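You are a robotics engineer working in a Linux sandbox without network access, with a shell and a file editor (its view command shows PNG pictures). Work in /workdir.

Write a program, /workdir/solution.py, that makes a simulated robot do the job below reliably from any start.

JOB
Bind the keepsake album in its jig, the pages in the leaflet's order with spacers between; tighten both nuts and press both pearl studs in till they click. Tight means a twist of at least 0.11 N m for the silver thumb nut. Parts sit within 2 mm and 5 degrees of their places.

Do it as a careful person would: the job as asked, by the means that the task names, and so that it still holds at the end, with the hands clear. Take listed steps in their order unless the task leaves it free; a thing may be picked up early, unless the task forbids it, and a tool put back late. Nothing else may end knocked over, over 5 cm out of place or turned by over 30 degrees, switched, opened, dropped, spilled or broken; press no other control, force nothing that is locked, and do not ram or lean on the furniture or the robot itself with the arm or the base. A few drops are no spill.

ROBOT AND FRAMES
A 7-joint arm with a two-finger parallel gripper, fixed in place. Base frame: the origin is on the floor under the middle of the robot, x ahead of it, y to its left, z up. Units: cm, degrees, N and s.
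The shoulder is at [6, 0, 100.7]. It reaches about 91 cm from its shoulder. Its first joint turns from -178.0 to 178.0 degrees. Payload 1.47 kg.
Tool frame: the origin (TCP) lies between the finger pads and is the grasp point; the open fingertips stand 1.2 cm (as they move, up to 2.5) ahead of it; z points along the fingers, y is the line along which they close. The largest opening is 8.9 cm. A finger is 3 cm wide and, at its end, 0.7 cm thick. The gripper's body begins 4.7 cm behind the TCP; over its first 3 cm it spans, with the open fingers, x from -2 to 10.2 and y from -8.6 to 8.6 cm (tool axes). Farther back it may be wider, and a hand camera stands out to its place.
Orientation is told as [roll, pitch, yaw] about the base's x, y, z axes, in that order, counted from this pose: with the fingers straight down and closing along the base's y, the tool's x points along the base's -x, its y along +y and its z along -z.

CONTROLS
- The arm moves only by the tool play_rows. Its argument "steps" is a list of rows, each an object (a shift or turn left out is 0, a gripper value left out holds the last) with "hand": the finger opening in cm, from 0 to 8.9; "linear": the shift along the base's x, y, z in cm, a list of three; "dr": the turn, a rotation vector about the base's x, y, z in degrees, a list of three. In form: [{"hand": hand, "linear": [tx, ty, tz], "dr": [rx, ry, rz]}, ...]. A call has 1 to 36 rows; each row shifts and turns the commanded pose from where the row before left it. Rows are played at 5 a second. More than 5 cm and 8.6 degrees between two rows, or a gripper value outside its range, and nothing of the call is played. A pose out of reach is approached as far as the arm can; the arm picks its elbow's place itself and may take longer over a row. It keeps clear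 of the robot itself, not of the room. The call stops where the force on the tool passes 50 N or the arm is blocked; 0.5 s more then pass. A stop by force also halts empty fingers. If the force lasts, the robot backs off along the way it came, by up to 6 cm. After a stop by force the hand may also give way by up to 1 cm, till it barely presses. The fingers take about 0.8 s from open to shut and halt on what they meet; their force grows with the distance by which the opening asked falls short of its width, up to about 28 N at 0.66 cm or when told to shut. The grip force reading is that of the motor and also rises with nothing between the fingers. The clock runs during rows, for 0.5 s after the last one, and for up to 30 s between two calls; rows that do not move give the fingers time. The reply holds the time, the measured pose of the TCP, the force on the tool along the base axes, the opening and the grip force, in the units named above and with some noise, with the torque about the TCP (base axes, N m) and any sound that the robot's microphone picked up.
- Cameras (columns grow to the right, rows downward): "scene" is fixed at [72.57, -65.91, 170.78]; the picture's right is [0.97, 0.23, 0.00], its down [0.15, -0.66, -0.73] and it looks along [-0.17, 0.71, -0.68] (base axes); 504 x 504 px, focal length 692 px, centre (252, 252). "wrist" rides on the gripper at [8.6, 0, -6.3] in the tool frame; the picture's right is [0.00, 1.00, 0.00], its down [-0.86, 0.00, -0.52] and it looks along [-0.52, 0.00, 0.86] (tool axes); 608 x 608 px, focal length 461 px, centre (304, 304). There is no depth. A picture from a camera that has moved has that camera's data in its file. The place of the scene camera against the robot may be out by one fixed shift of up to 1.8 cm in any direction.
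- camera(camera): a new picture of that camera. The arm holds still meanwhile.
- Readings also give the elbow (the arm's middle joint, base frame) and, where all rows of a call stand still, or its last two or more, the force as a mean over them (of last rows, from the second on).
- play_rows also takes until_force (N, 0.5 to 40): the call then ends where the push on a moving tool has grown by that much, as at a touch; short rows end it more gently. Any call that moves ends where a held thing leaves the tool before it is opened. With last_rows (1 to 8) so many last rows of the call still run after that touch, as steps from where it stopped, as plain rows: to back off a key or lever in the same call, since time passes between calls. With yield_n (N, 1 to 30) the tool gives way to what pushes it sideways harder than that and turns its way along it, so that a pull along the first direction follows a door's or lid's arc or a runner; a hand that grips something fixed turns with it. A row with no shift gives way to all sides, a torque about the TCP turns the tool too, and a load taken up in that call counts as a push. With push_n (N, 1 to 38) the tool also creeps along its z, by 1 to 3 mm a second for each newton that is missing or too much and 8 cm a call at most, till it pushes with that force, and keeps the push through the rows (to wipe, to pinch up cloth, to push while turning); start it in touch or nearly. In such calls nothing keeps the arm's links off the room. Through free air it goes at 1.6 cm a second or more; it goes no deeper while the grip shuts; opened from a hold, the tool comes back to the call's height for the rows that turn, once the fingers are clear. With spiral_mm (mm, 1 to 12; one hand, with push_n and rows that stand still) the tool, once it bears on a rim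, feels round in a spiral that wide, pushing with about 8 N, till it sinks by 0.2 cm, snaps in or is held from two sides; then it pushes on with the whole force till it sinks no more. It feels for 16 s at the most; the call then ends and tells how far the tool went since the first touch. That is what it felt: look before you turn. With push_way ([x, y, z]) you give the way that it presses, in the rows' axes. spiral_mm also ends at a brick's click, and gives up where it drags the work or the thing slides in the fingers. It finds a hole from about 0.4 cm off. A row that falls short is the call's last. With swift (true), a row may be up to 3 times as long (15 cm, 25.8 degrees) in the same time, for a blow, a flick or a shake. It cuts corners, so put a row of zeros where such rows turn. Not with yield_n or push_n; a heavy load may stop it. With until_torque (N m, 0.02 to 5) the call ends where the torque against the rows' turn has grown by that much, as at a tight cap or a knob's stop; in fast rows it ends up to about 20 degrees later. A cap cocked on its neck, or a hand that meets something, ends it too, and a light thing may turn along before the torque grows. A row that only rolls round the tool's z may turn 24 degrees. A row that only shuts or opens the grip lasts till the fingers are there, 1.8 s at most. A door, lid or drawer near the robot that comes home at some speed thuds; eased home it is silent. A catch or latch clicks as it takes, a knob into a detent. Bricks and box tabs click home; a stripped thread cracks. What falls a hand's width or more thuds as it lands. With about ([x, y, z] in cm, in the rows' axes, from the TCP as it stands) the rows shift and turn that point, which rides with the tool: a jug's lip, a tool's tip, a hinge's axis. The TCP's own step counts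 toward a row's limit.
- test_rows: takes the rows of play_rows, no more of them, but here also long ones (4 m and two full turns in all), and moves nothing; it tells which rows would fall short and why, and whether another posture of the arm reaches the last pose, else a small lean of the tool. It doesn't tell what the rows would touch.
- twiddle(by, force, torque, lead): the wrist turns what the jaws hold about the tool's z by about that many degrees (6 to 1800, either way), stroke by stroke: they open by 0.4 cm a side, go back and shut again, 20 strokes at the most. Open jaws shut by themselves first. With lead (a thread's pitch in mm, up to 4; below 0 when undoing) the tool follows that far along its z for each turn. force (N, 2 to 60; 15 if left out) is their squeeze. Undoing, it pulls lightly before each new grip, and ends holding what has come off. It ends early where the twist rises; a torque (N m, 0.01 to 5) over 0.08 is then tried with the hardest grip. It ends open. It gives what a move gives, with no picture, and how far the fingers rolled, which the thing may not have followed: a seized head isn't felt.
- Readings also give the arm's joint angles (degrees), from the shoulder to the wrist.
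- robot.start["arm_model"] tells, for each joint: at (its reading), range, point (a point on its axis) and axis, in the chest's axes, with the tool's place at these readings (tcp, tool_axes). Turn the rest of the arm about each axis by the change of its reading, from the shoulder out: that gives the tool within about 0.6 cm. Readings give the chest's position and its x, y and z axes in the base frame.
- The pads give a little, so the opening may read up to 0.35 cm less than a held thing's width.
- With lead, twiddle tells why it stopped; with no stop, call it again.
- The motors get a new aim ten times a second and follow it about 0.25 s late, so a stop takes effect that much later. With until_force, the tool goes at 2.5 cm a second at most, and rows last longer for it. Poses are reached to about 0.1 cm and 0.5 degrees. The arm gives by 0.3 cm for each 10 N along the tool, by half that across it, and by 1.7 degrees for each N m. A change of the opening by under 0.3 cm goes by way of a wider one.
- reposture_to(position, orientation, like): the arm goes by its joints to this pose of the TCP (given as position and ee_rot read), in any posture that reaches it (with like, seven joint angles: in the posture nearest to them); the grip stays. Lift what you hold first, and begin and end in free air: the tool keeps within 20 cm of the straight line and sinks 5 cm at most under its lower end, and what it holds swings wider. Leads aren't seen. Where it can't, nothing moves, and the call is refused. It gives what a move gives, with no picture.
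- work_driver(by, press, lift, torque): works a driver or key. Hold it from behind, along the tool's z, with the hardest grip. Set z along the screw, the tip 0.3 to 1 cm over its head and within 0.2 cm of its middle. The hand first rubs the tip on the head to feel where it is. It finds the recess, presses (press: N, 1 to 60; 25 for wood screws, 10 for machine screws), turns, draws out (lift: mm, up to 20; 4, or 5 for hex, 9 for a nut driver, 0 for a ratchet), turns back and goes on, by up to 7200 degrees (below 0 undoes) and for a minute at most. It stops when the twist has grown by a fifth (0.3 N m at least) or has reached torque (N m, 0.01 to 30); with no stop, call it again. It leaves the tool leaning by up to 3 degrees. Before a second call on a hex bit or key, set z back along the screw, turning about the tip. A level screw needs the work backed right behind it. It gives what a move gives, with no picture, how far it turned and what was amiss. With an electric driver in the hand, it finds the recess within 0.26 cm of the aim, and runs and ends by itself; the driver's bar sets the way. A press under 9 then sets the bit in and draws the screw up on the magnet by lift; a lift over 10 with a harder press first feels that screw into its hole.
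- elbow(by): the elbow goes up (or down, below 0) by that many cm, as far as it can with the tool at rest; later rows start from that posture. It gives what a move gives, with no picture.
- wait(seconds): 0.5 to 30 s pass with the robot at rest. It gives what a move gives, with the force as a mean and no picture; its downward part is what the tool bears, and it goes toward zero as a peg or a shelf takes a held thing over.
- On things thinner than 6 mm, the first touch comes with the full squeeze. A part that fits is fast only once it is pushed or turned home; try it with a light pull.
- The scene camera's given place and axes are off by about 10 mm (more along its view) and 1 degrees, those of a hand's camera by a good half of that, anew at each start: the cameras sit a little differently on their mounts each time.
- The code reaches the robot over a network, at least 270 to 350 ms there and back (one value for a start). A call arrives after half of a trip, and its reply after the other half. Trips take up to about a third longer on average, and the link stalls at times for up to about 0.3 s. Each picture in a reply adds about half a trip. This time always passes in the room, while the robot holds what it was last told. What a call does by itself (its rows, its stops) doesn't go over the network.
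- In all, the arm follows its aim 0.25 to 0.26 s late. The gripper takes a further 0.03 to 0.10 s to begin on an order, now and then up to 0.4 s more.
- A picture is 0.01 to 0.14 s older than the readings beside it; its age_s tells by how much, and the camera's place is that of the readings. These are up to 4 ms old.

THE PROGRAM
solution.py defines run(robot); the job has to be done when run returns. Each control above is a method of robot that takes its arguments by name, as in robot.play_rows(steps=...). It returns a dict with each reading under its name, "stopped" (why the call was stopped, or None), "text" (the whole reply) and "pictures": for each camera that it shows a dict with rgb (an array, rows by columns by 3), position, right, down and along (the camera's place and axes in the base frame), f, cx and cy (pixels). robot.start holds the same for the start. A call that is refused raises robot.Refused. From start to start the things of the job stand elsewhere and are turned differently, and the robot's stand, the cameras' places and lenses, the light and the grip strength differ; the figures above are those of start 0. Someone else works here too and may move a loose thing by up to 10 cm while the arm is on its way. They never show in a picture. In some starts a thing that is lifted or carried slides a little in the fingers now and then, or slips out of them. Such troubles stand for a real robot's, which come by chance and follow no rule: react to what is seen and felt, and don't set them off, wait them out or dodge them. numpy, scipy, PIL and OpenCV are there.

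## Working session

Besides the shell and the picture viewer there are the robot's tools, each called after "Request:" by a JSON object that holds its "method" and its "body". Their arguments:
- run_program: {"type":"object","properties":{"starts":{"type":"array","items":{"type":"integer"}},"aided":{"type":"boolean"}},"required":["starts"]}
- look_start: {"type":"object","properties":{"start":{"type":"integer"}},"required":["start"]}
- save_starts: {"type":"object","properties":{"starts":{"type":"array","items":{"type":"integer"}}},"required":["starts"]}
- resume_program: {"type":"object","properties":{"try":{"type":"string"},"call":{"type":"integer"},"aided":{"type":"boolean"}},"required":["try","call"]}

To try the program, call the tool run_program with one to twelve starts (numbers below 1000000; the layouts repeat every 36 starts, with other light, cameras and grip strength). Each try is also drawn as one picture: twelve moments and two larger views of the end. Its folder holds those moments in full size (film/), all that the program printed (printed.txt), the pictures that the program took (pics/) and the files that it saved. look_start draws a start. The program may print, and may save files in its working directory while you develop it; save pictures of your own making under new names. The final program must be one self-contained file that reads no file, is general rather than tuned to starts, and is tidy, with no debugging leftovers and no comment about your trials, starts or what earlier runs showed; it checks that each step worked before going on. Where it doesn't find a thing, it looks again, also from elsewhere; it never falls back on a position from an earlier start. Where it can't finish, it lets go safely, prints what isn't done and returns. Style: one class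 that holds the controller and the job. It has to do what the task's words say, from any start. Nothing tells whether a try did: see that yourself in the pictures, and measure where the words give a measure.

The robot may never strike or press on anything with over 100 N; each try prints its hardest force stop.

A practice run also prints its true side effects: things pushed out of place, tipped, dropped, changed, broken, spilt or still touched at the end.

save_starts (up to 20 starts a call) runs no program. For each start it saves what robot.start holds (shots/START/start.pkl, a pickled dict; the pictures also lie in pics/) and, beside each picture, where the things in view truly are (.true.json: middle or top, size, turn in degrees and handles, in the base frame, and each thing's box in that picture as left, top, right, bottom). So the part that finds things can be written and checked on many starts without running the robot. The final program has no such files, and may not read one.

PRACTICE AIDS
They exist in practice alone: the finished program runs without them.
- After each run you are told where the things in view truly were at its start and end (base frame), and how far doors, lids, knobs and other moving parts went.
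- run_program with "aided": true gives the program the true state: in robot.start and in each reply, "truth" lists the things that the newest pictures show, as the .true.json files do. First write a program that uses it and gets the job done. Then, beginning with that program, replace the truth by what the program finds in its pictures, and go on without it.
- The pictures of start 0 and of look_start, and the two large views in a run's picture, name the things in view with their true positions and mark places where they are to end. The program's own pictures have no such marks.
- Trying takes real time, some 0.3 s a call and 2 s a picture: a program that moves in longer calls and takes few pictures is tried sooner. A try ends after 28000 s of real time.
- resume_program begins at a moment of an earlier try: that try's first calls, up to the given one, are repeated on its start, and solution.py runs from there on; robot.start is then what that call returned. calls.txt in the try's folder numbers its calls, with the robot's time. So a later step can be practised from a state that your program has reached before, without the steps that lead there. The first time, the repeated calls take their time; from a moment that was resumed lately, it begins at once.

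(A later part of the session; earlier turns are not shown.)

Request:
{"method": "run_program", "body": {"starts": [247,248,226,227,228,229,230,231,232,233,234,235], "aided": true}}

```text
start 247: the program ran to its end; ended at 1578 s after 596 calls; force stops 0; side effects: none; picture: runs/047_start247/film.png
truly, at the start (base frame, cm): spacer strip middle [41.4, 30.5, 75.8], turned -45.0 degrees; pink page middle [83.8, -0.1, 75.9], turned -42.0 degrees; spacer strip middle [44.2, 33.3, 75.8], turned -45.0 degrees; yellow page middle [79.3, 15.1, 75.9], turned -42.0 degrees; spacer strip middle [47.0, 36.1, 75.8], turned -45.0 degrees; green page middle [78.3, -6.2, 75.9], turned -42.0 degrees; spacer strip middle [49.9, 39.0, 75.8], turned -45.0 degrees; blue page middle [73.8, 9.0, 75.9], turned -42.0 degrees; spacer strip middle [52.7, 41.8, 75.8], turned -45.0 degrees; purple page middle [68.3, 2.9, 75.9], turned -42.0 degrees; spacer strip middle [55.5, 44.6, 75.8], turned -45.0 degrees; front cover middle [56.9, 20.6, 74.2], turned -11.0 degrees; silver thumb nut middle [46.3, 22.7, 74.5], turned -81.0 degrees; pearl stud middle [62.5, 59.0, 74.8], turned -91.0 degrees; silver thumb nut middle [32.2, 32.7, 74.5], turned 162.0 degrees; pearl stud middle [31.3, 41.6, 74.8], turned 67.0 degrees
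truly, at the end (base frame, cm): pink page middle [62.9, 28.7, 75.7], turned -45.0 degrees; spacer strip middle [64.3, 30.0, 75.8], turned -45.0 degrees; yellow page middle [62.9, 28.7, 76.3], turned -45.0 degrees; green page middle [62.9, 28.7, 76.9], turned -45.0 degrees; spacer strip middle [64.2, 30.0, 77.0], turned -45.0 degrees; blue page middle [62.9, 28.7, 77.6], turned -45.0 degrees; purple page middle [62.9, 28.7, 78.2], turned -45.0 degrees; front cover middle [62.9, 28.8, 78.7], turned -45.0 degrees; silver thumb nut middle [61.7, 32.6, 79.4], turned 112.0 degrees; pearl stud middle [65.0, 25.4, 79.4], turned -46.0 degrees; silver thumb nut middle [66.8, 27.5, 79.4], turned 53.0 degrees; pearl stud middle [59.6, 30.9, 79.4], turned 95.0 degrees; spacer rest middle [46.2, 39.7, 74.8], turned -45.0 degrees; back cover middle [62.9, 28.7, 77.2], turned -45.0 degrees
The album is bound.
t 1578.2

start 248: the program ran to its end; ended at 1434 s after 543 calls; force stops 0; side effects: none; picture: runs/047_start248/film.png
truly, at the start (base frame, cm): spacer strip middle [26.1, 23.5, 75.8], turned -37.0 degrees; pink page middle [69.5, -6.3, 75.9], turned -48.0 degrees; spacer strip middle [28.5, 26.7, 75.8], turned -37.0 degrees; yellow page middle [66.6, 9.3, 75.9], turned -48.0 degrees; spacer strip middle [30.9, 29.8, 75.8], turned -37.0 degrees; green page middle [63.4, -11.7, 75.9], turned -48.0 degrees; spacer strip middle [33.4, 33.0, 75.8], turned -37.0 degrees; blue page middle [60.5, 3.9, 75.9], turned -48.0 degrees; spacer strip middle [35.8, 36.2, 75.8], turned -37.0 degrees; purple page middle [54.4, -1.6, 75.9], turned -48.0 degrees; spacer strip middle [38.3, 39.4, 75.8], turned -37.0 degrees; front cover middle [41.5, 12.5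, 74.2], turned -166.0 degrees; pearl stud middle [42.5, 51.5, 74.8], turned -129.0 degrees; silver thumb nut middle [35.4, 20.3, 74.5], turned -112.0 degrees; pearl stud middle [46.7, 31.5, 74.8], turned 144.0 degrees; back cover middle [48.8, 21.6, 77.2], turned -45.0 degrees
truly, at the end (base frame, cm): spacer strip middle [50.1, 22.9, 75.2], turned -45.0 degrees; pink page middle [48.7, 21.6, 75.7], turned -45.0 degrees; yellow page middle [48.8, 21.6, 76.3], turned -45.0 degrees; green page middle [48.8, 21.6, 76.9], turned -45.0 degrees; blue page middle [48.7, 21.6, 77.6], turned -45.0 degrees; purple page middle [48.7, 21.7, 78.2], turned -45.0 degrees; front cover middle [48.7, 21.7, 78.7], turned -45.0 degrees; silver thumb nut middle [52.6, 20.4, 79.4], turned 131.0 degrees; pearl stud middle [50.9, 18.3, 79.4], turned -127.0 degrees; silver thumb nut middle [47.5, 25.5, 79.4], turned -169.0 degrees; pearl stud middle [45.4, 23.8, 79.4], turned -143.0 degrees; back cover middle [48.8, 21.6, 77.2], turned -45.0 degrees; spacer rest middle [29.7, 33.3, 74.8], turned -37.0 degrees; album leaflet middle [64.4, 34.3, 87.3], turned -44.0 degrees
The album is bound.
t 1433.9

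start 226: the program ran to its end; ended at 1384 s after 517 calls; force stops 0; side effects: none; picture: runs/047_start226/film.png
truly, at the start (base frame, cm): spacer strip middle [36.6, 25.6, 75.8], turned -50.0 degrees; pink page middle [80.7, -1.5, 75.9], turned -44.0 degrees; spacer strip middle [39.7, 28.2, 75.8], turned -50.0 degrees; yellow page middle [76.6, 13.9, 75.9], turned -44.0 degrees; spacer strip middle [42.7, 30.8, 75.8], turned -50.0 degrees; green page middle [75.7, -9.0, 75.9], turned 161.0 degrees; spacer strip middle [45.8, 33.4, 75.8], turned -50.0 degrees; blue page middle [70.9, 7.9, 75.9], turned -44.0 degrees; spacer strip middle [48.8, 36.0, 75.8], turned -50.0 degrees; purple page middle [64.9, -0.2, 75.5], turned -145.0 degrees; spacer strip middle [51.9, 38.6, 75.8], turned -50.0 degrees; front cover middle [91.6, 6.8, 75.2], turned -134.0 degrees; silver thumb nut middle [55.6, 60.6, 74.5], turned -42.0 degrees; pearl stud middle [31.8, 42.0, 74.8], turned -161.0 degrees; silver thumb nut middle [27.2, 36.6, 74.5], turned -76.0 degrees; pearl stud middle [63.2, 31.5, 74.8], turned -148.0 degrees
truly, at the end (base frame, cm): pink page middle [59.3, 25.2, 75.7], turned -45.0 degrees; yellow page middle [59.4, 25.2, 76.3], turned -44.0 degrees; green page middle [59.4, 25.1, 76.9], turned -44.0 degrees; spacer strip middle [60.7, 26.5, 77.0], turned -44.0 degrees; blue page middle [59.4, 25.1, 77.6], turned -45.0 degrees; spacer strip middle [60.7, 26.5, 77.6], turned -45.0 degrees; purple page middle [59.4, 25.2, 78.2], turned -45.0 degrees; spacer strip middle [60.7, 26.5, 78.2], turned -45.0 degrees; front cover middle [59.4, 25.2, 78.7], turned -45.0 degrees; silver thumb nut middle [63.3, 24.0, 79.4], turned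 -169.0 degrees; pearl stud middle [56.0, 27.4, 79.4], turned -129.0 degrees; silver thumb nut middle [58.2, 29.0, 79.4], turned 149.0 degrees; pearl stud middle [61.5, 21.9, 79.4], turned -72.0 degrees; spacer rest middle [42.2, 34.5, 74.8], turned -50.0 degrees; back cover middle [59.4, 25.2, 77.2], turned -45.0 degrees; album leaflet middle [75.6, 37.2, 87.3], turned -45.0 degrees
The album is bound.
t 1384.1

start 227: the program ran to its end; ended at 1567 s after 617 calls; force stops 0; side effects: none; picture: runs/047_start227/film.png
truly, at the start (base frame, cm): spacer strip middle [30.8, 26.9, 75.8], turned -45.0 degrees; pink page middle [73.7, -1.6, 75.9], turned -46.0 degrees; spacer strip middle [33.6, 29.8, 75.8], turned -45.0 degrees; yellow page middle [70.2, 13.9, 75.9], turned -46.0 degrees; spacer strip middle [36.4, 32.6, 75.8], turned -45.0 degrees; green page middle [66.9, -7.8, 75.9], turned 121.0 degrees; spacer strip middle [39.2, 35.4, 75.8], turned -45.0 degrees; blue page middle [62.4, 9.3, 75.7], turned -51.0 degrees; spacer strip middle [42.1, 38.3, 75.8], turned -45.0 degrees; purple page middle [56.4, 3.1, 75.7], turned 141.0 degrees; spacer strip middle [44.9, 41.1, 75.8], turned -45.0 degrees; front cover middle [87.2, -0.5, 75.2], turned 165.0 degrees; silver thumb nut middle [48.1, 11.5, 74.5], turned 72.0 degrees; pearl stud middle [27.0, 41.8, 74.8], turned -31.0 degrees; silver thumb nut middle [38.2, 17.0, 74.5], turned 116.0 degrees; pearl stud middle [19.6, 31.0, 74.8], turned -117.0 degrees
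truly, at the end (base frame, cm): spacer strip middle [53.7, 26.5, 75.2], turned -45.0 degrees; pink page middle [52.4, 25.1, 75.7], turned -45.0 degrees; spacer strip middle [53.7, 26.5, 75.8], turned -45.0 degrees; yellow page middle [52.4, 25.2, 76.3], turned -45.0 degrees; green page middle [52.4, 25.1, 76.9], turned -45.0 degrees; blue page middle [52.4, 25.2, 77.6], turned -44.0 degrees; purple page middle [52.3, 25.2, 78.2], turned -45.0 degrees; front cover middle [52.4, 25.2, 78.7], turned -45.0 degrees; silver thumb nut middle [56.2, 24.0, 79.4], turned -66.0 degrees; pearl stud middle [54.5, 21.9, 79.4], turned 45.0 degrees; silver thumb nut middle [51.1, 29.0, 79.4], turned 50.0 degrees; pearl stud middle [49.0, 27.4, 79.4], turned 61.0 degrees; back cover middle [52.3, 25.1, 77.2], turned -45.0 degrees; spacer rest middle [35.6, 36.2, 74.8], turned -45.0 degrees; album leaflet middle [68.6, 37.2, 87.3], turned -45.0 degrees
The album is bound.
t 1567.1

start 228: the program ran to its end; ended at 1316 s after 511 calls; force stops 0; side effects: none; picture: runs/047_start228/film.png
truly, at the start (base frame, cm): spacer strip middle [27.2, 23.4, 75.8], turned -45.0 degrees; pink page middle [69.2, -3.5, 75.9], turned -42.0 degrees; spacer strip middle [30.0, 26.2, 75.8], turned -45.0 degrees; yellow page middle [64.4, 11.6, 75.9], turned -42.0 degrees; spacer strip middle [32.9, 29.1, 75.8], turned -45.0 degrees; green page middle [63.7, -9.7, 75.9], turned -42.0 degrees; spacer strip middle [35.7, 31.9, 75.8], turned -45.0 degrees; blue page middle [59.0, 5.5, 75.9], turned -42.0 degrees; spacer strip middle [38.5, 34.7, 75.8], turned -45.0 degrees; purple page middle [53.6, -0.6, 75.9], turned -42.0 degrees; spacer strip middle [41.4, 37.6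, 75.8], turned -45.0 degrees; front cover middle [82.4, 1.1, 75.4], turned 6.0 degrees; silver thumb nut middle [42.8, 8.1, 74.5], turned -50.0 degrees; pearl stud middle [21.6, 22.9, 74.8], turned -150.0 degrees; silver thumb nut middle [25.0, 42.4, 74.5], turned 26.0 degrees; pearl stud middle [19.5, 26.8, 74.8], turned -96.0 degrees
truly, at the end (base frame, cm): pink page middle [48.8, 21.6, 75.7], turned -45.0 degrees; yellow page middle [48.8, 21.7, 76.3], turned -45.0 degrees; green page middle [48.7, 21.6, 76.9], turned -45.0 degrees; spacer strip middle [50.1, 23.0, 77.0], turned -45.0 degrees; blue page middle [48.8, 21.7, 77.6], turned -45.0 degrees; purple page middle [48.8, 21.7, 78.2], turned -45.0 degrees; front cover middle [48.8, 21.7, 78.7], turned -45.0 degrees; silver thumb nut middle [47.6, 25.5, 79.4], turned 149.0 degrees; pearl stud middle [45.4, 23.9, 79.4], turned -120.0 degrees; silver thumb nut middle [52.7, 20.5, 79.4], turned -122.0 degrees; pearl stud middle [50.9, 18.3, 79.4], turned -95.0 degrees; back cover middle [48.8, 21.7, 77.2], turned -45.0 degrees; spacer rest middle [32.1, 32.7, 74.8], turned -45.0 degrees; album leaflet middle [63.1, 35.6, 87.3], turned -45.0 degrees; page rest middle [64.1, 1.0, 74.8], turned -42.0 degrees
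The album is bound.
t 1315.9

start 229: the program ran to its end; ended at 1380 s after 523 calls; force stops 0; side effects: none; picture: runs/047_start229/film.png
truly, at the start (base frame, cm): spacer strip middle [30.8, 34.0, 75.8], turned -45.0 degrees; pink page middle [73.8, 3.7, 75.9], turned -45.0 degrees; spacer strip middle [33.6, 36.8, 75.8], turned -45.0 degrees; yellow page middle [70.1, 19.1, 75.9], turned -45.0 degrees; spacer strip middle [36.4, 39.7, 75.8], turned -45.0 degrees; green page middle [68.0, -2.1, 75.9], turned -45.0 degrees; spacer strip middle [39.2, 42.5, 75.8], turned -45.0 degrees; blue page middle [64.3, 13.3, 75.9], turned -45.0 degrees; spacer strip middle [42.1, 45.3, 75.8], turned -45.0 degrees; purple page middle [58.4, 7.6, 75.9], turned -45.0 degrees; spacer strip middle [44.9, 48.2, 75.8], turned -45.0 degrees; front cover middle [85.0, 15.8, 74.6], turned -118.0 degrees; silver thumb nut middle [50.5, 17.7, 74.5], turned -66.0 degrees; pearl stud middle [22.1, 37.6, 74.8], turned 132.0 degrees; silver thumb nut middle [41.9, 22.6, 74.5], turned 2.0 degrees; pearl stud middle [19.1, 43.7, 74.8], turned 88.0 degrees
truly, at the end (base frame, cm): pink page middle [52.3, 32.3, 75.7], turned -45.0 degrees; yellow page middle [52.3, 32.3, 76.3], turned -45.0 degrees; green page middle [52.3, 32.3, 76.9], turned -45.0 degrees; blue page middle [52.3, 32.3, 77.6], turned -45.0 degrees; purple page middle [52.3, 32.3, 78.2], turned -46.0 degrees; front cover middle [52.3, 32.3, 78.7], turned -46.0 degrees; silver thumb nut middle [56.2, 31.1, 79.4], turned 92.0 degrees; pearl stud middle [48.9, 34.5, 79.4], turned 131.0 degrees; silver thumb nut middle [51.1, 36.2, 79.4], turned -163.0 degrees; pearl stud middle [54.4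, 28.9, 79.4], turned 88.0 degrees; back cover middle [52.3, 32.3, 77.2], turned -45.0 degrees; spacer rest middle [35.6, 43.3, 74.8], turned -45.0 degrees; album leaflet middle [68.6, 44.3, 87.3], turned -45.0 degrees; page rest middle [69.0, 8.5, 74.8], turned -45.0 degrees
The album is bound.
t 1380.1

start 230: the program ran to its end; ended at 1409 s after 508 calls; force stops 0; side effects: none; picture: runs/047_start230/film.png
truly, at the start (base frame, cm): spacer strip middle [30.8, 26.9, 75.8], turned -45.0 degrees; pink page middle [68.8, 1.1, 75.9], turned -51.0 degrees; spacer strip middle [33.6, 29.8, 75.8], turned -45.0 degrees; yellow page middle [66.7, 16.8, 75.9], turned -51.0 degrees; spacer strip middle [36.4, 32.6, 75.8], turned -45.0 degrees; green page middle [60.8, -4.3, 75.9], turned 113.0 degrees; spacer strip middle [39.2, 35.4, 75.8], turned -45.0 degrees; blue page middle [60.3, 11.7, 75.9], turned -51.0 degrees; spacer strip middle [42.1, 38.3, 75.8], turned -45.0 degrees; purple page middle [53.9, 6.6, 75.9], turned -51.0 degrees; spacer strip middle [44.9, 41.1, 75.8], turned -45.0 degrees; front cover middle [80.0, 8.7, 75.2], turned 73.0 degrees; silver thumb nut middle [36.0, 50.2, 74.8], turned -119.0 degrees; pearl stud middle [45.1, 47.8, 74.8], turned 119.0 degrees; silver thumb nut middle [45.6, 23.4, 74.5], turned 61.0 degrees; pearl stud middle [50.3, 16.2, 74.8], turned -94.0 degrees
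truly, at the end (base frame, cm): pink page middle [52.3, 25.2, 75.7], turned -45.0 degrees; spacer strip middle [53.6, 26.5, 75.8], turned -45.0 degrees; yellow page middle [52.3, 25.2, 76.3], turned -45.0 degrees; green page middle [52.3, 25.2, 76.9], turned -45.0 degrees; spacer strip middle [53.6, 26.5, 77.0], turned -45.0 degrees; blue page middle [52.3, 25.2, 77.6], turned -45.0 degrees; purple page middle [52.3, 25.2, 78.2], turned -45.0 degrees; front cover middle [52.3, 25.2, 78.7], turned -45.0 degrees; silver thumb nut middle [56.2, 24.0, 79.4], turned -102.0 degrees; pearl stud middle [54.5, 21.9, 79.4], turned 119.0 degrees; silver thumb nut middle [51.1, 29.1, 79.4], turned -38.0 degrees; pearl stud middle [48.9, 27.4, 79.4], turned -124.0 degrees; back cover middle [52.3, 25.2, 77.2], turned -45.0 degrees; spacer rest middle [35.6, 36.2, 74.8], turned -45.0 degrees; album leaflet middle [68.6, 37.2, 87.3], turned -45.0 degrees; page rest middle [64.5, 6.4, 74.8], turned -51.0 degrees
The album is bound.
t 1409.2

start 231: the program ran to its end; ended at 1471 s after 559 calls; force stops 0; side effects: none; picture: runs/047_start231/film.png
truly, at the start (base frame, cm): spacer strip middle [31.7, 15.3, 75.8], turned -45.0 degrees; pink page middle [74.1, -10.5, 75.9], turned -43.0 degrees; spacer strip middle [34.6, 18.2, 75.8], turned -45.0 degrees; yellow page middle [69.8, 4.8, 75.9], turned -43.0 degrees; spacer strip middle [37.4, 21.0, 75.8], turned -45.0 degrees; green page middle [68.5, -16.5, 75.9], turned -43.0 degrees; spacer strip middle [40.2, 23.8, 75.8], turned -45.0 degrees; blue page middle [64.2, -1.2, 75.9], turned -43.0 degrees; spacer strip middle [43.0, 26.6, 75.8], turned -45.0 degrees; purple page middle [58.6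, -7.2, 75.9], turned -43.0 degrees; spacer strip middle [45.9, 29.5, 75.8], turned -45.0 degrees; front cover middle [86.4, -3.3, 75.3], turned -175.0 degrees; silver thumb nut middle [48.4, 9.0, 74.5], turned -28.0 degrees; pearl stud middle [53.1, 24.8, 74.8], turned 44.0 degrees; silver thumb nut middle [53.1, 2.6, 74.5], turned 130.0 degrees; pearl stud middle [26.3, 32.0, 74.8], turned 34.0 degrees
truly, at the end (base frame, cm): spacer strip middle [57.2, 15.8, 75.2], turned -45.0 degrees; pink page middle [55.9, 14.5, 75.7], turned -45.0 degrees; spacer strip middle [57.2, 15.8, 75.8], turned -45.0 degrees; yellow page middle [55.9, 14.5, 76.3], turned -45.0 degrees; spacer strip middle [57.2, 15.8, 76.4], turned -45.0 degrees; green page middle [55.9, 14.5, 76.9], turned -45.0 degrees; blue page middle [55.9, 14.5, 77.6], turned -45.0 degrees; spacer strip middle [57.2, 15.8, 77.6], turned -45.0 degrees; purple page middle [55.8, 14.5, 78.2], turned -45.0 degrees; spacer strip middle [57.1, 15.8, 78.2], turned -45.0 degrees; front cover middle [55.9, 14.6, 78.7], turned -45.0 degrees; silver thumb nut middle [54.7, 18.4, 79.4], turned -139.0 degrees; pearl stud middle [58.0, 11.2, 79.4], turned -17.0 degrees; silver thumb nut middle [59.7, 13.3, 79.4], turned -27.0 degrees; pearl stud middle [52.5, 16.7, 79.4], turned 63.0 degrees; spacer rest middle [36.6, 24.6, 74.8], turned -45.0 degrees
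The album is bound.
t 1470.7

start 232: the program ran to its end; ended at 1390 s after 517 calls; force stops 0; side effects: none; picture: runs/047_start232/film.png
truly, at the start (base frame, cm): spacer strip middle [33.6, 36.0, 75.8], turned -47.0 degrees; pink page middle [73.0, 9.8, 75.9], turned -46.0 degrees; spacer strip middle [36.5, 38.7, 75.8], turned -47.0 degrees; yellow page middle [69.4, 25.3, 75.9], turned -46.0 degrees; spacer strip middle [39.5, 41.4, 75.8], turned -47.0 degrees; green page middle [67.1, 4.1, 75.9], turned -46.0 degrees; spacer strip middle [42.4, 44.1, 75.8], turned -47.0 degrees; blue page middle [63.5, 19.6, 75.9], turned -46.0 degrees; spacer strip middle [45.3, 46.9, 75.8], turned -47.0 degrees; purple page middle [57.6, 13.9, 75.9], turned -46.0 degrees; spacer strip middle [48.3, 49.6, 75.8], turned -47.0 degrees; front cover middle [82.7, 16.3, 75.6], turned -46.0 degrees; silver thumb nut middle [50.6, 62.3, 74.5], turned 95.0 degrees; pearl stud middle [46.2, 29.3, 74.8], turned -73.0 degrees; silver thumb nut middle [32.0, 52.5, 74.9], turned 49.0 degrees; pearl stud middle [47.8, 58.3, 74.8], turned 52.0 degrees
truly, at the end (base frame, cm): pink page middle [55.8, 35.8, 75.7], turned -45.0 degrees; yellow page middle [55.8, 35.8, 76.3], turned -45.0 degrees; green page middle [55.8, 35.8, 76.9], turned -45.0 degrees; blue page middle [55.8, 35.8, 77.6], turned -45.0 degrees; purple page middle [55.8, 35.8, 78.2], turned -45.0 degrees; front cover middle [55.8, 35.9, 78.7], turned -45.0 degrees; silver thumb nut middle [59.7, 34.6, 79.4], turned -26.0 degrees; pearl stud middle [52.4, 38.0, 79.4], turned -43.0 degrees; silver thumb nut middle [54.6, 39.7, 79.4], turned -121.0 degrees; pearl stud middle [57.9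, 32.5, 79.4], turned 53.0 degrees; back cover middle [55.8, 35.8, 77.2], turned -45.0 degrees; spacer rest middle [38.8, 45.1, 74.8], turned -47.0 degrees; page rest middle [68.3, 14.7, 74.8], turned -46.0 degrees
The album is bound.
t 1389.9

start 233: the program ran to its end; ended at 1343 s after 489 calls; force stops 0; side effects: none; picture: runs/047_start233/film.png
truly, at the start (base frame, cm): spacer strip middle [31.2, 17.4, 75.8], turned -52.0 degrees; pink page middle [77.9, -12.4, 75.9], turned -50.0 degrees; spacer strip middle [34.3, 19.8, 75.8], turned -52.0 degrees; yellow page middle [70.9, 5.4, 75.9], turned -45.0 degrees; spacer strip middle [37.5, 22.3, 75.8], turned -52.0 degrees; green page middle [68.7, -15.8, 75.9], turned -45.0 degrees; spacer strip middle [40.6, 24.8, 75.8], turned -52.0 degrees; blue page middle [65.0, -0.3, 75.9], turned -45.0 degrees; spacer strip middle [43.7, 27.3, 75.8], turned -52.0 degrees; purple page middle [59.2, -6.1, 75.9], turned -45.0 degrees; spacer strip middle [46.9, 29.8, 75.8], turned -52.0 degrees; front cover middle [86.3, -0.8, 74.7], turned -170.0 degrees; silver thumb nut middle [49.9, 2.2, 74.5], turned -146.0 degrees; pearl stud middle [47.9, 8.2, 74.8], turned 168.0 degrees; silver thumb nut middle [56.9, 21.4, 74.5], turned -174.0 degrees; pearl stud middle [44.8, 14.7, 74.8], turned 161.0 degrees
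truly, at the end (base frame, cm): spacer strip middle [57.3, 15.9, 75.2], turned -45.0 degrees; pink page middle [55.9, 14.6, 75.7], turned -45.0 degrees; spacer strip middle [57.2, 15.9, 75.8], turned -45.0 degrees; yellow page middle [55.9, 14.6, 76.3], turned -45.0 degrees; spacer strip middle [57.3, 15.9, 76.4], turned -45.0 degrees; green page middle [56.0, 14.6, 76.9], turned -45.0 degrees; spacer strip middle [57.3, 15.9, 77.0], turned -45.0 degrees; blue page middle [55.9, 14.6, 77.6], turned -45.0 degrees; purple page middle [55.9, 14.6, 78.2], turned -45.0 degrees; spacer strip middle [57.2, 15.9, 78.2], turned -45.0 degrees; front cover middle [55.9, 14.6, 78.7], turned -45.0 degrees; silver thumb nut middle [54.7, 18.5, 79.4], turned 100.0 degrees; pearl stud middle [58.1, 11.3, 79.4], turned 169.0 degrees; silver thumb nut middle [59.8, 13.4, 79.4], turned -144.0 degrees; pearl stud middle [52.6, 16.8, 79.4], turned 130.0 degrees; spacer rest middle [37.1, 26.0, 74.8], turned -52.0 degrees
The album is bound.
t 1342.9

start 234: the program ran to its end; ended at 1372 s after 530 calls; force stops 0; side effects: none; picture: runs/047_start234/film.png
truly, at the start (base frame, cm): spacer strip middle [35.6, 34.9, 75.8], turned -40.0 degrees; pink page middle [74.1, 11.3, 75.9], turned -49.0 degrees; spacer strip middle [38.2, 38.0, 75.8], turned -40.0 degrees; yellow page middle [71.3, 26.9, 75.9], turned -49.0 degrees; spacer strip middle [40.8, 41.0, 75.8], turned -40.0 degrees; green page middle [67.9, 5.9, 75.9], turned -49.0 degrees; spacer strip middle [43.3, 44.1, 75.8], turned -40.0 degrees; blue page middle [65.1, 21.5, 75.9], turned -49.0 degrees; spacer strip middle [45.9, 47.2, 75.8], turned -40.0 degrees; purple page middle [59.0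, 16.1, 75.9], turned -49.0 degrees; spacer strip middle [48.5, 50.2, 75.8], turned -40.0 degrees; front cover middle [85.0, 14.2, 75.8], turned 108.0 degrees; silver thumb nut middle [23.4, 44.6, 74.5], turned -28.0 degrees; pearl stud middle [49.2, 28.8, 74.8], turned 36.0 degrees; silver thumb nut middle [30.4, 51.6, 74.5], turned 158.0 degrees; pearl stud middle [26.6, 49.6, 74.8], turned 40.0 degrees
truly, at the end (base frame, cm): pink page middle [55.9, 35.9, 75.7], turned -45.0 degrees; yellow page middle [55.9, 35.9, 76.3], turned -45.0 degrees; green page middle [55.9, 35.9, 76.9], turned -45.0 degrees; blue page middle [55.9, 35.9, 77.6], turned -45.0 degrees; purple page middle [55.9, 35.9, 78.2], turned -45.0 degrees; front cover middle [55.9, 35.9, 78.7], turned -45.0 degrees; silver thumb nut middle [54.6, 39.7, 79.4], turned -160.0 degrees; pearl stud middle [52.5, 38.1, 79.4], turned 65.0 degrees; silver thumb nut middle [59.8, 34.6, 79.4], turned 5.0 degrees; pearl stud middle [58.1, 32.6, 79.5], turned 39.0 degrees; back cover middle [55.9, 35.8, 77.2], turned -45.0 degrees; spacer rest middle [39.7, 44.6, 74.8], turned -40.0 degrees; page rest middle [69.6, 16.5, 74.8], turned -49.0 degrees
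The album is bound.
t 1372.0

start 235: the program ran to its end; ended at 1356 s after 502 calls; force stops 0; side effects: none; picture: runs/047_start235/film.png
truly, at the start (base frame, cm): spacer strip middle [34.3, 23.4, 75.8], turned -45.0 degrees; pink page middle [75.5, -5.2, 75.9], turned -49.0 degrees; spacer strip middle [37.1, 26.2, 75.8], turned -45.0 degrees; yellow page middle [72.6, 10.4, 75.9], turned -49.0 degrees; spacer strip middle [39.9, 29.1, 75.8], turned -45.0 degrees; green page middle [69.3, -10.6, 75.9], turned -49.0 degrees; spacer strip middle [42.8, 31.9, 75.8], turned -45.0 degrees; blue page middle [66.5, 5.0, 75.9], turned -49.0 degrees; spacer strip middle [45.6, 34.7, 75.8], turned -45.0 degrees; purple page middle [60.3, -0.4, 75.9], turned -49.0 degrees; spacer strip middle [48.4, 37.6, 75.8], turned -45.0 degrees; front cover middle [89.8, -2.9, 75.2], turned -44.0 degrees; silver thumb nut middle [36.2, 45.2, 74.5], turned 113.0 degrees; pearl stud middle [45.1, 18.8, 74.8], turned -137.0 degrees; silver thumb nut middle [48.1, 11.8, 74.5], turned 80.0 degrees; pearl stud middle [49.3, 47.5, 74.8], turned 136.0 degrees
truly, at the end (base frame, cm): pink page middle [55.9, 21.6, 75.7], turned -44.0 degrees; yellow page middle [55.9, 21.6, 76.3], turned -45.0 degrees; spacer strip middle [57.2, 22.9, 76.4], turned -45.0 degrees; green page middle [55.9, 21.6, 76.9], turned -45.0 degrees; blue page middle [55.8, 21.6, 77.6], turned -45.0 degrees; spacer strip middle [57.2, 23.0, 77.6], turned -45.0 degrees; purple page middle [55.8, 21.7, 78.2], turned -45.0 degrees; spacer strip middle [57.2, 23.0, 78.2], turned -45.0 degrees; front cover middle [55.9, 21.7, 78.7], turned -45.0 degrees; silver thumb nut middle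 [59.8, 20.4, 79.4], turned -1.0 degrees; pearl stud middle [52.5, 23.8, 79.4], turned -167.0 degrees; silver thumb nut middle [54.6, 25.5, 79.4], turned 40.0 degrees; pearl stud middle [58.0, 18.3, 79.4], turned 46.0 degrees; spacer rest middle [39.2, 32.7, 74.8], turned -45.0 degrees; back cover middle [55.9, 21.6, 77.2], turned -45.0 degrees; album leaflet middle [72.1, 33.7, 87.3], turned -45.0 degrees
The album is bound.
t 1355.4
```

```bash
cd /workdir; grep -h read_leaflet runs/04[1-7]*/steps.txt | sed 's/.*read_leaflet//' | sort | uniq -c; awk 'length>120{print FILENAME": "FNR": "length}' src/*.py; python3 - <<'E'
import re,collections,ast
s=open('main.py').read(); t=ast.parse(s)
names=collections.Counter(re.findall(r'[A-Za-z_]\w*',s))
for n in ast.walk(t):
    if isinstance(n,ast.FunctionDef) and names[n.name]<2: print('unused def',n.name)
for n in t.body:
    if isinstance(n,ast.Assign):
        for x in ast.walk(n.targets[0]):
            if isinstance(x,ast.Name) and names[x.id]<2: print('unused const',x.id)
for f in ast.walk(t):
    if isinstance(f,ast.FunctionDef):
        st={x.id for x in ast.walk(f) if isinstance(x,ast.Name) and isinstance(x.ctx,ast.Store)}|{a.arg for a in f.args.args}
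        ld={x.id for x in ast.walk(f) if isinstance(x,ast.Name) and isinstance(x.ctx,ast.Load)}
        if st-ld-{'_','self'}: print(f.name,'unused',st-ld-{'_','self'})
        if f.args.args and f.args.args[0].arg=='self' and 'self' not in ld: print(f.name,'no self')
E
for r in runs/047*; do echo $r $(grep -c -E "FAILED|NONE" $r/steps.txt) $(grep -c -E "lose:" $r/steps.txt) $(grep -c "left the tool" $r/log.txt) $(grep -c "put_down" $r/steps.txt) $(grep -c -E "press_down" $r/steps.txt) $(grep -c "thud" $r/steps.txt) $(grep -c "shift_album" $r/steps.txt); done
```

```text
     31 : ['pink', 'yellow', 'green', 'blue', 'purple']
src/15_room.py: 67: 122
src/15_room.py: 70: 122
src/30_cal.py: 13: 126
src/35_plates.py: 170: 122
src/38_rounds.py: 113: 125
src/40_stock.py: 54: 121
src/45_pick.py: 62: 121
src/45_pick.py: 135: 125
src/45_pick.py: 206: 121
src/45_pick.py: 389: 122
src/45_pick.py: 395: 121
src/60_job.py: 140: 123
unused def __init__
runs/047_start226 0 0 0 0 0 0 0
runs/047_start227 0 2 0 2 0 0 0
runs/047_start228 0 0 0 0 0 0 0
runs/047_start229 1 1 1 0 0 0 0
runs/047_start230 0 3 0 0 0 0 0
runs/047_start231 3 2 2 0 0 0 0
runs/047_start232 0 1 0 1 0 0 0
runs/047_start233 1 1 0 0 0 0 0
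runs/047_start234 0 1 0 0 0 0 0
runs/047_start235 0 1 0 0 0 0 0
runs/047_start247 1 7 0 1 0 0 0
runs/047_start248 1 1 0 0 0 0 0
```

View /workdir/runs/047_start234/film.png

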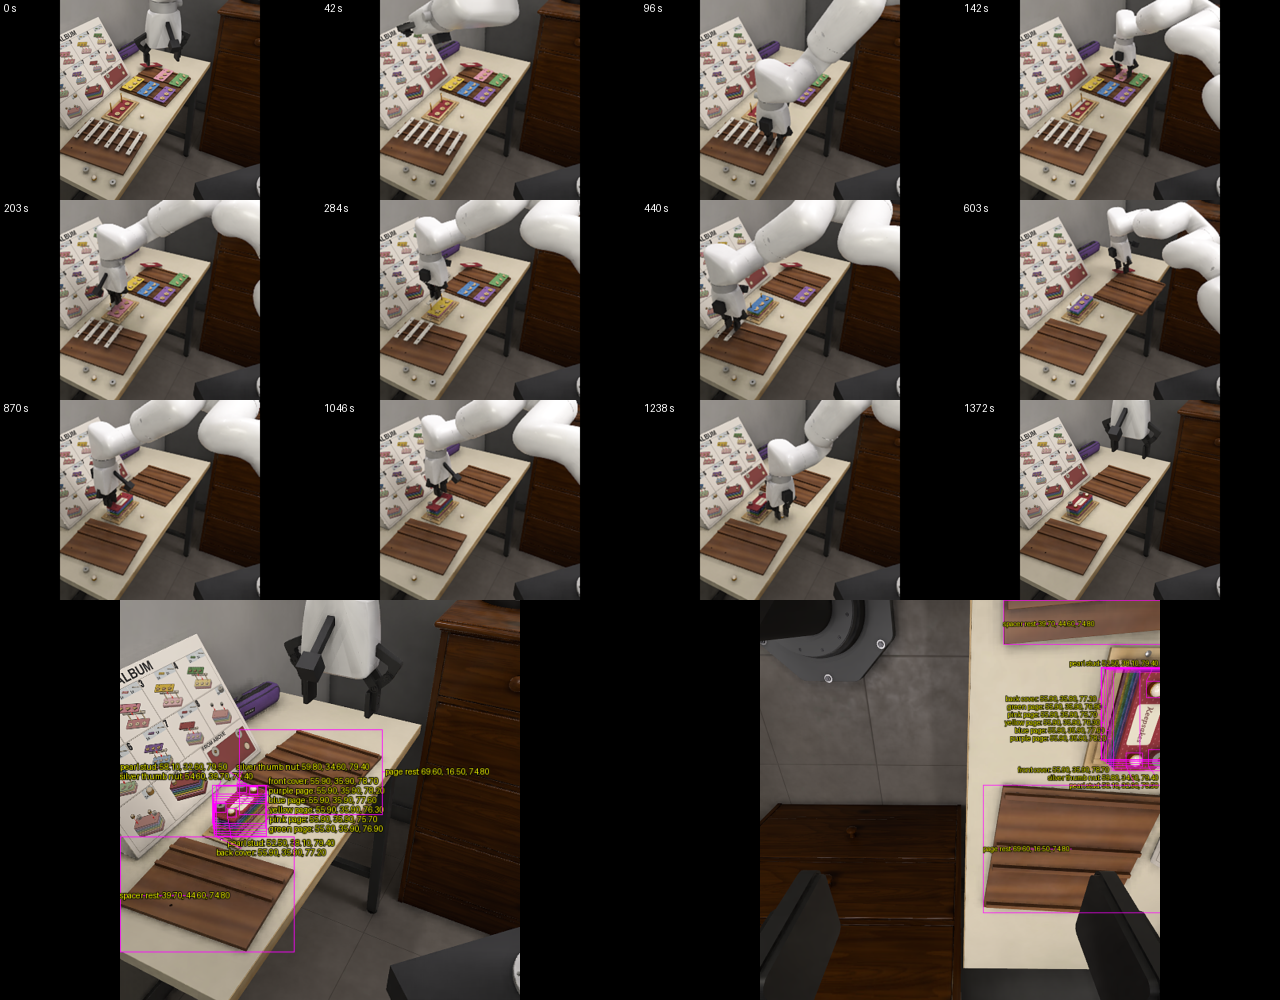

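```bash
cd /workdir; grep -v -E "see_grip: True|twiddle" runs/047_start234/steps.txt | tail -22 | sed 's/  */ /g' | cut -c1-170; grep -E "FAILED|NONE" runs/047*/steps.txt | sed 's/  */ /g' | cut -c1-220
```

```text
1143 v70 tighten: True [ 3.63 1.98 11.89] joints allow a turn about the tool's z of: [90.0, -290.0]
1170 v70 tighten: True [-3.53 2.1 11.89] joints allow a turn about the tool's z of: [170.0, -220.0]
1194 v70 tighten: True [ 3.52 2.05 11.91] joints allow a turn about the tool's z of: [200.0, -190.0]
1208 v73 view_album: [-0.08 0.14 4.98] yaw 0.1 tilt [-2.9 -0.2]
1223 v75 examine: True pearl stud [ 0.19 -9.53 0.75] yaw 45.0 tilt [ 0. -0.]
1242 v76 grip_at: True pearl stud [ 0.19 -9.53 0.75] yaw 45.0 tilt [ 0. -0.] lean 0 yaw -165 d0.32 o1.48 [-0.03 0.04 2.39] pitch -0.2 roll -0.3
1255 v77 ease_to: stopped at [-0.08 0. 0.1 ] F [0.3, -0.2, -0.1] stopped in row 4: the force on the tool 
1264 v79 ease_to: stopped at [ 0.01 0.02 -0.11] F [-1.2, -0.1, 0.4] stopped in row 5: the force on the tool 
1273.5 HEARD snap
1274 v81 ease_to: stopped at [-0.04 -0.03 -0.35] F [0.2, -0.5, -0.2] stopped in row 7: the force on the tool 
1277 v81 insert: True pearl stud mouth [-3.98 -0.76 5.01] foot [-3.94 -0.72 7.68]
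1292 v84 view_album: [-0.09 0.16 5.06] yaw -0.1 tilt [-2.9 0. ]
1304 v86 examine: True pearl stud [-30.43 -10.79 0.75] yaw 45.0 tilt [ 0. -0.]
1324 v87 grip_at: True pearl stud [-30.43 -10.79 0.75] yaw 45.0 tilt [ 0. -0.] lean 0 yaw -135 d0.32 o1.48 [-0.08 0.05 2.29] pitch 0.1 roll 0.1
1338 v88 ease_to: stopped at [ 0.01 -0. -0.02] F [-0.6, 0.3, 1.5] stopped in row 5: the force on the tool 
1347.3 HEARD snap
1347 v90 ease_to: stopped at [-0.02 0.02 -0.37] F [-1.2, -0.3, 0.2] stopped in row 7: the force on the tool 
1348.9 HEARD pop
1351 v90 insert: True pearl stud mouth [ 3.81 -0.74 5.11] foot [ 3.82 -0.63 7.77]
1362 v92 view_album: [-0.1 0.23 5.02] yaw -0.0 tilt [-2.6 0.2]
1362 v92 seat_album: done
1372 v92 go_home: [ 38. -14. -4. 117. -1. 78. -101.]
runs/047_start229/steps.txt:457 v39 follow: FAILED path 9 stopped in row 10: the held thing left the tool; the commanded pose is now the measured one [ 19. 30. 19. 97. -11. 55. -93.]
runs/047_start231/steps.txt:599 v50 follow: FAILED path 25 stopped in row 10: the held thing left the tool; the commanded pose is now the measured one [ 2. 48. 2. 66. -8. 55. -36.]
runs/047_start231/steps.txt:959 v74 follow: FAILED path 9 stopped in row 9: the held thing left the tool; the commanded pose is now the measured one [ 38. 18. -25. 119. 10. 46. -38.]
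runs/047_start231/steps.txt:1307 v91 follow: FAILED path 14 None [ 32. -14. 37. 162. -52. 13. 91.]
runs/047_start233/steps.txt:831 v60 follow: FAILED path 24 None [ 87. 82. -104. 114. 83. 98. 175.]
runs/047_start247/steps.txt:6 v0 follow: FAILED path 1 None [ 11. 56. 10. 28. 15. 105. -107.]
runs/047_start248/steps.txt:685 v60 follow: FAILED path 14 None [ 18. -26. 30. 179. -25. -3. 49.]
```

```bash
cd /workdir; grep -E "lose|examine: False|pick: |put_down|swivel|hook|drag|slide" runs/047_start247/steps.txt runs/047_start230/steps.txt runs/047_start227/steps.txt -h | sed 's/  */ /g' | cut -c1-170
```

```text
1220 v86 lose: pearl stud was [ 5.31 -2.25 5.75] now [[-31.2, -12.9, 0.9], [-14.1, 4.6, 0.9], [-21.8, 21.0, 0.9], [0.8, 4.2, 0.9], [-5.7, 4.2, 0.9], [-9.0, -23.2, 0.9]]
1220 v86 examine: False pearl stud [ 5.31 -2.25 5.75] yaw 45.0 tilt [0. 0.]
1246 v90 lose: pearl stud was [-5.7 4.2 0.9] now [[-31.2, -12.9, 0.9], [-14.1, 4.6, 0.9], [-21.8, 21.0, 0.9], [0.8, 4.2, 0.9], [-9.0, -23.2, 0.9]]
1246 v90 examine: False pearl stud [-5.7 4.2 0.9] yaw 45.0 tilt [0. 0.]
1268 v94 lose: pearl stud was [0.8 4.2 0.9] now [[-31.2, -12.9, 0.9], [-14.1, 4.6, 0.9], [-21.8, 21.0, 0.9], [-9.0, -23.2, 0.9]]
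1268 v94 examine: False pearl stud [0.8 4.2 0.9] yaw 45.0 tilt [0. 0.]
1293 v98 lose: pearl stud was [ -9. -23.2 0.9] now [[-31.2, -12.9, 0.9], [-14.1, 4.6, 0.9], [-21.8, 21.0, 0.9]]
1293 v98 examine: False pearl stud [ -9. -23.2 0.9] yaw 45.0 tilt [0. 0.]
1402 v111 lose: pearl stud was [-14.1 4.6 0.9] now [[-21.8, 21.0, 0.9], [-6.5, -23.6, 0.9], [-8.5, -22.0, 0.9], [-9.3, -23.8, 0.9]]
1402 v111 examine: False pearl stud [-14.1 4.6 0.9] yaw 45.0 tilt [0. 0.]
1425 v115 lose: pearl stud was [ -6.5 -23.6 0.9] now [[-21.8, 21.0, 0.9], [-8.7, -21.6, 0.9], [-8.1, -24.1, 0.9]]
1425 v115 examine: False pearl stud [ -6.5 -23.6 0.9] yaw 45.0 tilt [0. 0.]
1448 v119 lose: pearl stud was [ -8.7 -21.6 0.9] now [[-21.8, 21.0, 0.9], [-8.1, -24.1, 0.9], [-6.1, -23.7, 0.9]]
1448 v119 examine: False pearl stud [ -8.7 -21.6 0.9] yaw 45.0 tilt [0. 0.]
1457 v121 pick: None pearl stud [-21.71 21.15 0.75] yaw 45.0 tilt [ 0. -0.]
1506 v123 put_down: [ 0.49 -11.14 7.97] lean 50 yaw -105
1255 v88 lose: pearl stud was [ 21.7 -15.2 0.9] now [[-21.1, 10.9, 0.9], [-7.2, -23.2, 0.9], [-1.5, -20.1, 0.9]]
1255 v88 examine: False pearl stud [ 21.7 -15.2 0.9] yaw 45.1 tilt [0. 0.]
1296 v92 lose: pearl stud was [ -7.2 -23.2 0.9] now [[-21.1, 10.9, 0.9], [-1.5, -20.1, 0.9]]
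1296 v92 examine: False pearl stud [ -7.2 -23.2 0.9] yaw 45.1 tilt [0. 0.]
1330 v96 lose: pearl stud was [ -1.5 -20.1 0.9] now [[-21.1, 10.9, 0.9]]
1330 v96 examine: False pearl stud [ -1.5 -20.1 0.9] yaw 45.1 tilt [0. 0.]
583 v50 pick: False front cover [43.02 6.68 1.5 ] yaw -150.1 tilt [-5.1 -8.3]
1197 v78 pick: False pearl stud [-27.31 -18.9 1.5 ] yaw 45.0 tilt [ 0.1 -0.1]
1224 v82 lose: pearl stud was [-27.31 -18.9 1.5 ] now [[-29.4, -6.2, 0.9], [-32.3, -17.0, 0.9], [-13.5, -11.6, 0.9]]
1224 v82 examine: False pearl stud [-27.31 -18.9 1.5 ] yaw 45.0 tilt [ 0.1 -0.1]
1237 v84 pick: None pearl stud [-32.15 -17.04 0.76] yaw -113.7 tilt [-16.7 -88.4]
1282 v86 put_down: [ 1.97 -11.06 7.72] lean 56 yaw -75
1384 v100 put_down: [ 0.15 -9.92 7.71] lean 2 yaw -75
1494 v115 lose: pearl stud was [-13.5 -11.6 0.9] now [[-29.4, -6.2, 0.9]]
1494 v115 examine: False pearl stud [-13.5 -11.6 0.9] yaw 45.0 tilt [0. 0.]
```

```bash
cd /workdir; grep -h HEARD runs/*/steps.txt | sed 's/^[0-9.]* //' | sort | uniq -c; grep -c "HEARD pop" runs/*/steps.txt | grep -v ":0"; grep -B14 -A8 "HEARD pop" runs/047_start234/log.txt | sed 's/  */ /g' | cut -c1-200; tail -14 runs/047_start234/calls.txt | cut -c1-200; cat t22.py
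```

```text
      1 HEARD pop
     29 HEARD snap
      1 HEARD thud
runs/047_start234/steps.txt:1
1328 v88 see_grip: True [-0.05 -0.03 2.16] pitch 1.5 roll 0.0 (array([1., 1.]), np.float64(0.0))
1331 play [ 3.78 -0.78 9.4 ] lag [-0.03 -0.05 0.02] [0. 0.4 0. ] F [0.3, -0.1, 0.1] o 1.48 [ 36 35 -5 92 4 53 -16]
1333 play [ 4.14 -0.72 8.78] lag [ 0. -0.11 0.05] [-0.1 0.2 0. ] F [-0.7, -0.7, 0.2] o 1.48 [ 36 35 -5 92 4 52 -16]
1334 play [ 4.22 -0.8 8.55] lag [-0.05 -0.07 0.07] [-0.2 0.1 0.1] F [-0.6, -0.1, -0.7] o 1.48 [ 36 35 -5 92 4 51 -16]
1336 play [ 4.22 -0.77 8.41] lag [-0.07 -0.04 0.02] [-0.3 -0.1 0.1] F [0.2, -0.1, -0.2] o 1.48 [ 36 36 -5 92 4 51 -16]
1338 play [ 4.2 -0.75 8. ] lag [-0.4 -0. 0.1] stopped in row 5: the force on the tool F [-0.6, 0.3, 1.5] o 1.48 [ 35 36 -5 92 4 51 -16]
1338 v88 ease_to: stopped at [ 0.01 -0. -0.02] F [-0.6, 0.3, 1.5] stopped in row 5: the force on the tool 
1340 play [ 4.2 -0.66 8.32] lag [ 0.09 -0.01 0. ] [ 0.1 -0.1 0. ] F [0.4, -0.4, 0.8] o 1.48 [ 35 36 -5 92 4 51 -16]
1342 play [ 3.88 -0.82 8.82] lag [ 0.04 0.05 -0.02] [ 0.1 -0.1 0. ] F [0.9, -0.3, 0.2] o 1.48 [ 36 35 -5 92 4 52 -15]
1344 play [ 3.79 -0.77 8.53] lag [ 0.04 -0. 0. ] [ 0. -0. 0.] F [0.1, -0.4, 0.2] o 1.48 [ 36 35 -5 92 4 51 -15]
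1345 play [ 3.79 -0.77 8.35] lag [ 0.04 -0.04 0. ] [-0. 0. 0.1] F [0.8, -0.1, -0.5] o 1.48 [ 36 35 -5 92 4 51 -15]
1347.3 HEARD snap
1347 play [ 3.81 -0.75 7.63] lag [-0.2 0.2 0.1] stopped in row 7: the force on the tool F [-1.2, -0.3, 0.2] o 1.48 [ 36 36 -4 92 4 50 -15]
1347 v90 ease_to: stopped at [-0.02 0.02 -0.37] F [-1.2, -0.3, 0.2] stopped in row 7: the force on the tool 
1348.9 HEARD pop
1349 play [ 3.8 -0.7 7.65] lag [ 0.04 -0.01 -0.02] [0. 0. 0.] F [0.4, -1.0, 0.0] o 2.39 [ 36 36 -4 92 4 50 -15]
1351 play [ 3.85 -0.65 10.66] lag [ 0.09 0.04 -0.03] [ 0.3 -0.1 0. ] F [-0.2, 0.6, -0.3] o 2.39 [ 36 34 -4 91 4 54 -15]
1351 v90 insert: True pearl stud mouth [ 3.81 -0.74 5.11] foot [ 3.82 -0.63 7.77]
1355 play [ 7.35 -2.95 12.45] lag [ 0.04 0.08 -0.01] [ 0.5 -0.2 0.2] F [-0.1, 0.0, 0.1] o 8.84 [ 6 23 19 113 37 30 -83]
1360 play [-7.53 -2.93 12.4 ] lag [0.04 0.01 0.05] [ 0.3 -0.3 0.1] F [0.3, -0.8, -0.3] o 8.84 [ 88 22 -44 128 -11 10 45]
1362 play [-7.53 -2.93 12.39] lag [-0.05 -0.01 0.01] [0. 0. 0.] F [-0.3, -0.1, -0.7] o 8.84 [ 79 19 -36 127 -25 12 55]
1362 v92 view_album: [-0.1 0.23 5.02] yaw -0.0 tilt [-2.6 0.2]
1362 v92 seat_album: done
517 1345.2 s play_rows
518 1347.3 s play_rows
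519 1348.9 s play_rows
520 1350.7 s play_rows
521 1355.0 s play_rows
522 1355.3 s camera
523 1359.8 s play_rows
524 1361.2 s elbow
525 1362.1 s play_rows
526 1362.5 s camera
527 1365.4 s play_rows
528 1366.7 s elbow
529 1367.7 s play_rows
530 1372.0 s reposture_to
from dev import *
import glob,sys
for r in sys.argv[1:]:
    fs=sorted(glob.glob(f'runs/{r}/v*.pkl')); last={}
    for f in fs[-14:]:
        d=pickle.load(open(f,'rb'))
        for t in d['truth']:
            p=local(d['jig'],t['centre'])
            if abs(p[0])<6 and abs(p[1])<4: last[(t['name'],t.get('id',round(p[2]/0.3) if 'spacer' in t['name'] else np.sign(p[0]) if t['name'][0] in 'sp' and 'page' not in t['name'] else 0))]=(p,t)
    print(r)
    for k,(p,t) in sorted(last.items(),key=lambda kv:kv[1][0][2]): print('  ',k[0][:12],p,'yaw',round(t['yaw']-bearing(d['jig'][:3,0]),1),'tilt',t['tilt'])
print(t)
```

```bash
cd /workdir; python3 t22.py 047_start234 047_start235 | cut -c1-330; grep twiddle runs/047_start235/steps.txt | sed 's/  */ /g' | cut -c1-260
```

```text
047_start234
   spacer strip [-0.05  2.05  1.3 ] yaw 0.0 tilt 0
   pink page [-0.05  0.21  1.8 ] yaw 0.0 tilt 0
   spacer strip [-0.05  2.05  1.9 ] yaw 0.0 tilt 0
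   yellow page [-0.05  0.21  2.4 ] yaw 0.0 tilt 0
   spacer strip [-0.05  2.05  2.5 ] yaw 0.0 tilt 1
   green page [-0.05  0.21  3.  ] yaw 0.0 tilt 1
   spacer strip [-0.05  2.05  3.1 ] yaw 0.0 tilt 1
   blue page [-0.05  0.21  3.7 ] yaw 0.0 tilt 2
   spacer strip [-0.05  2.05  3.7 ] yaw 0.0 tilt 2
   purple page [-0.05  0.21  4.3 ] yaw 0.0 tilt 3
   spacer strip [-0.05  2.05  4.3 ] yaw 0.0 tilt 3
   front cover [-0.05  0.21  4.8 ] yaw 0.0 tilt 3
   silver thumb [-3.66  1.97  5.5 ] yaw -115.0 tilt 0
   pearl stud [-4.01 -0.64  5.5 ] yaw 110.0 tilt 3
   silver thumb [3.62 2.05 5.5 ] yaw 50.0 tilt 0
   pearl stud [ 3.84 -0.57  5.6 ] yaw 84.0 tilt 3
047_start235
   spacer strip [0.07 1.93 1.22] yaw 0.9 tilt 0
   pink page [0.06 0.1  1.72] yaw 0.9 tilt 0
   spacer strip [0.07 1.93 1.82] yaw -0.1 tilt 0
   yellow page [0.06 0.1  2.32] yaw -0.1 tilt 0
   spacer strip [0.07 1.93 2.42] yaw -0.1 tilt 1
   green page [0.06 0.1  2.92] yaw -0.1 tilt 1
   spacer strip [-0.    2.    3.02] yaw -0.1 tilt 1
   blue page [-0.01  0.02  3.62] yaw -0.1 tilt 2
   spacer strip [-0.    2.    3.62] yaw -0.1 tilt 2
   purple page [-0.08  0.1   4.22] yaw -0.1 tilt 2
   spacer strip [-0.    2.    4.22] yaw -0.1 tilt 3
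   front cover [-0.01  0.17  4.72] yaw -0.1 tilt 3
   silver thumb [3.67 2.   5.42] yaw 43.9 tilt 0
   pearl stud [-3.9  -0.75  5.42] yaw -122.1 tilt 3
   silver thumb [-3.61  1.94  5.42] yaw 84.9 tilt 0
   pearl stud [ 3.88 -0.76  5.42] yaw 90.9 tilt 3
{'name': 'pearl stud', 'centre': [58.0, 18.3, 79.4], 'size': [1.5, 1.5, 1.5], 'yaw': 46.0, 'tilt': 3, 'foot_top_z': [78.6, 80.2]}
795 twiddle [-3.72 2.02 8.14] fingers rolled: 1110.0 | strokes: 7
864 twiddle [-3.5 1.9 7.93] fingers rolled: 1080.0 | strokes: 7
886 twiddle [-3.53 1.99 8.02] fingers rolled: 36.0 | strokes: 2 | stopped: the twist at the wrist rose to the torque asked for
1035 twiddle [3.65 1.96 8. ] fingers rolled: 1110.0 | strokes: 7
1103 twiddle [3.62 1.87 7.79] fingers rolled: 1080.0 | strokes: 7
1140 twiddle [3.62 1.94 7.78] fingers rolled: 211.0 | strokes: 4 | stopped: the twist at the wrist rose to the torque asked for
1166 twiddle [-3.62 2. 7.84] fingers rolled: 2.0 | strokes: 2 | stopped: the twist at the wrist rose to the torque asked for
1190 twiddle [3.63 2.03 7.7 ] fingers rolled: 11.0 | strokes: 2 | stopped: the twist at the wrist rose to the torque asked for
```

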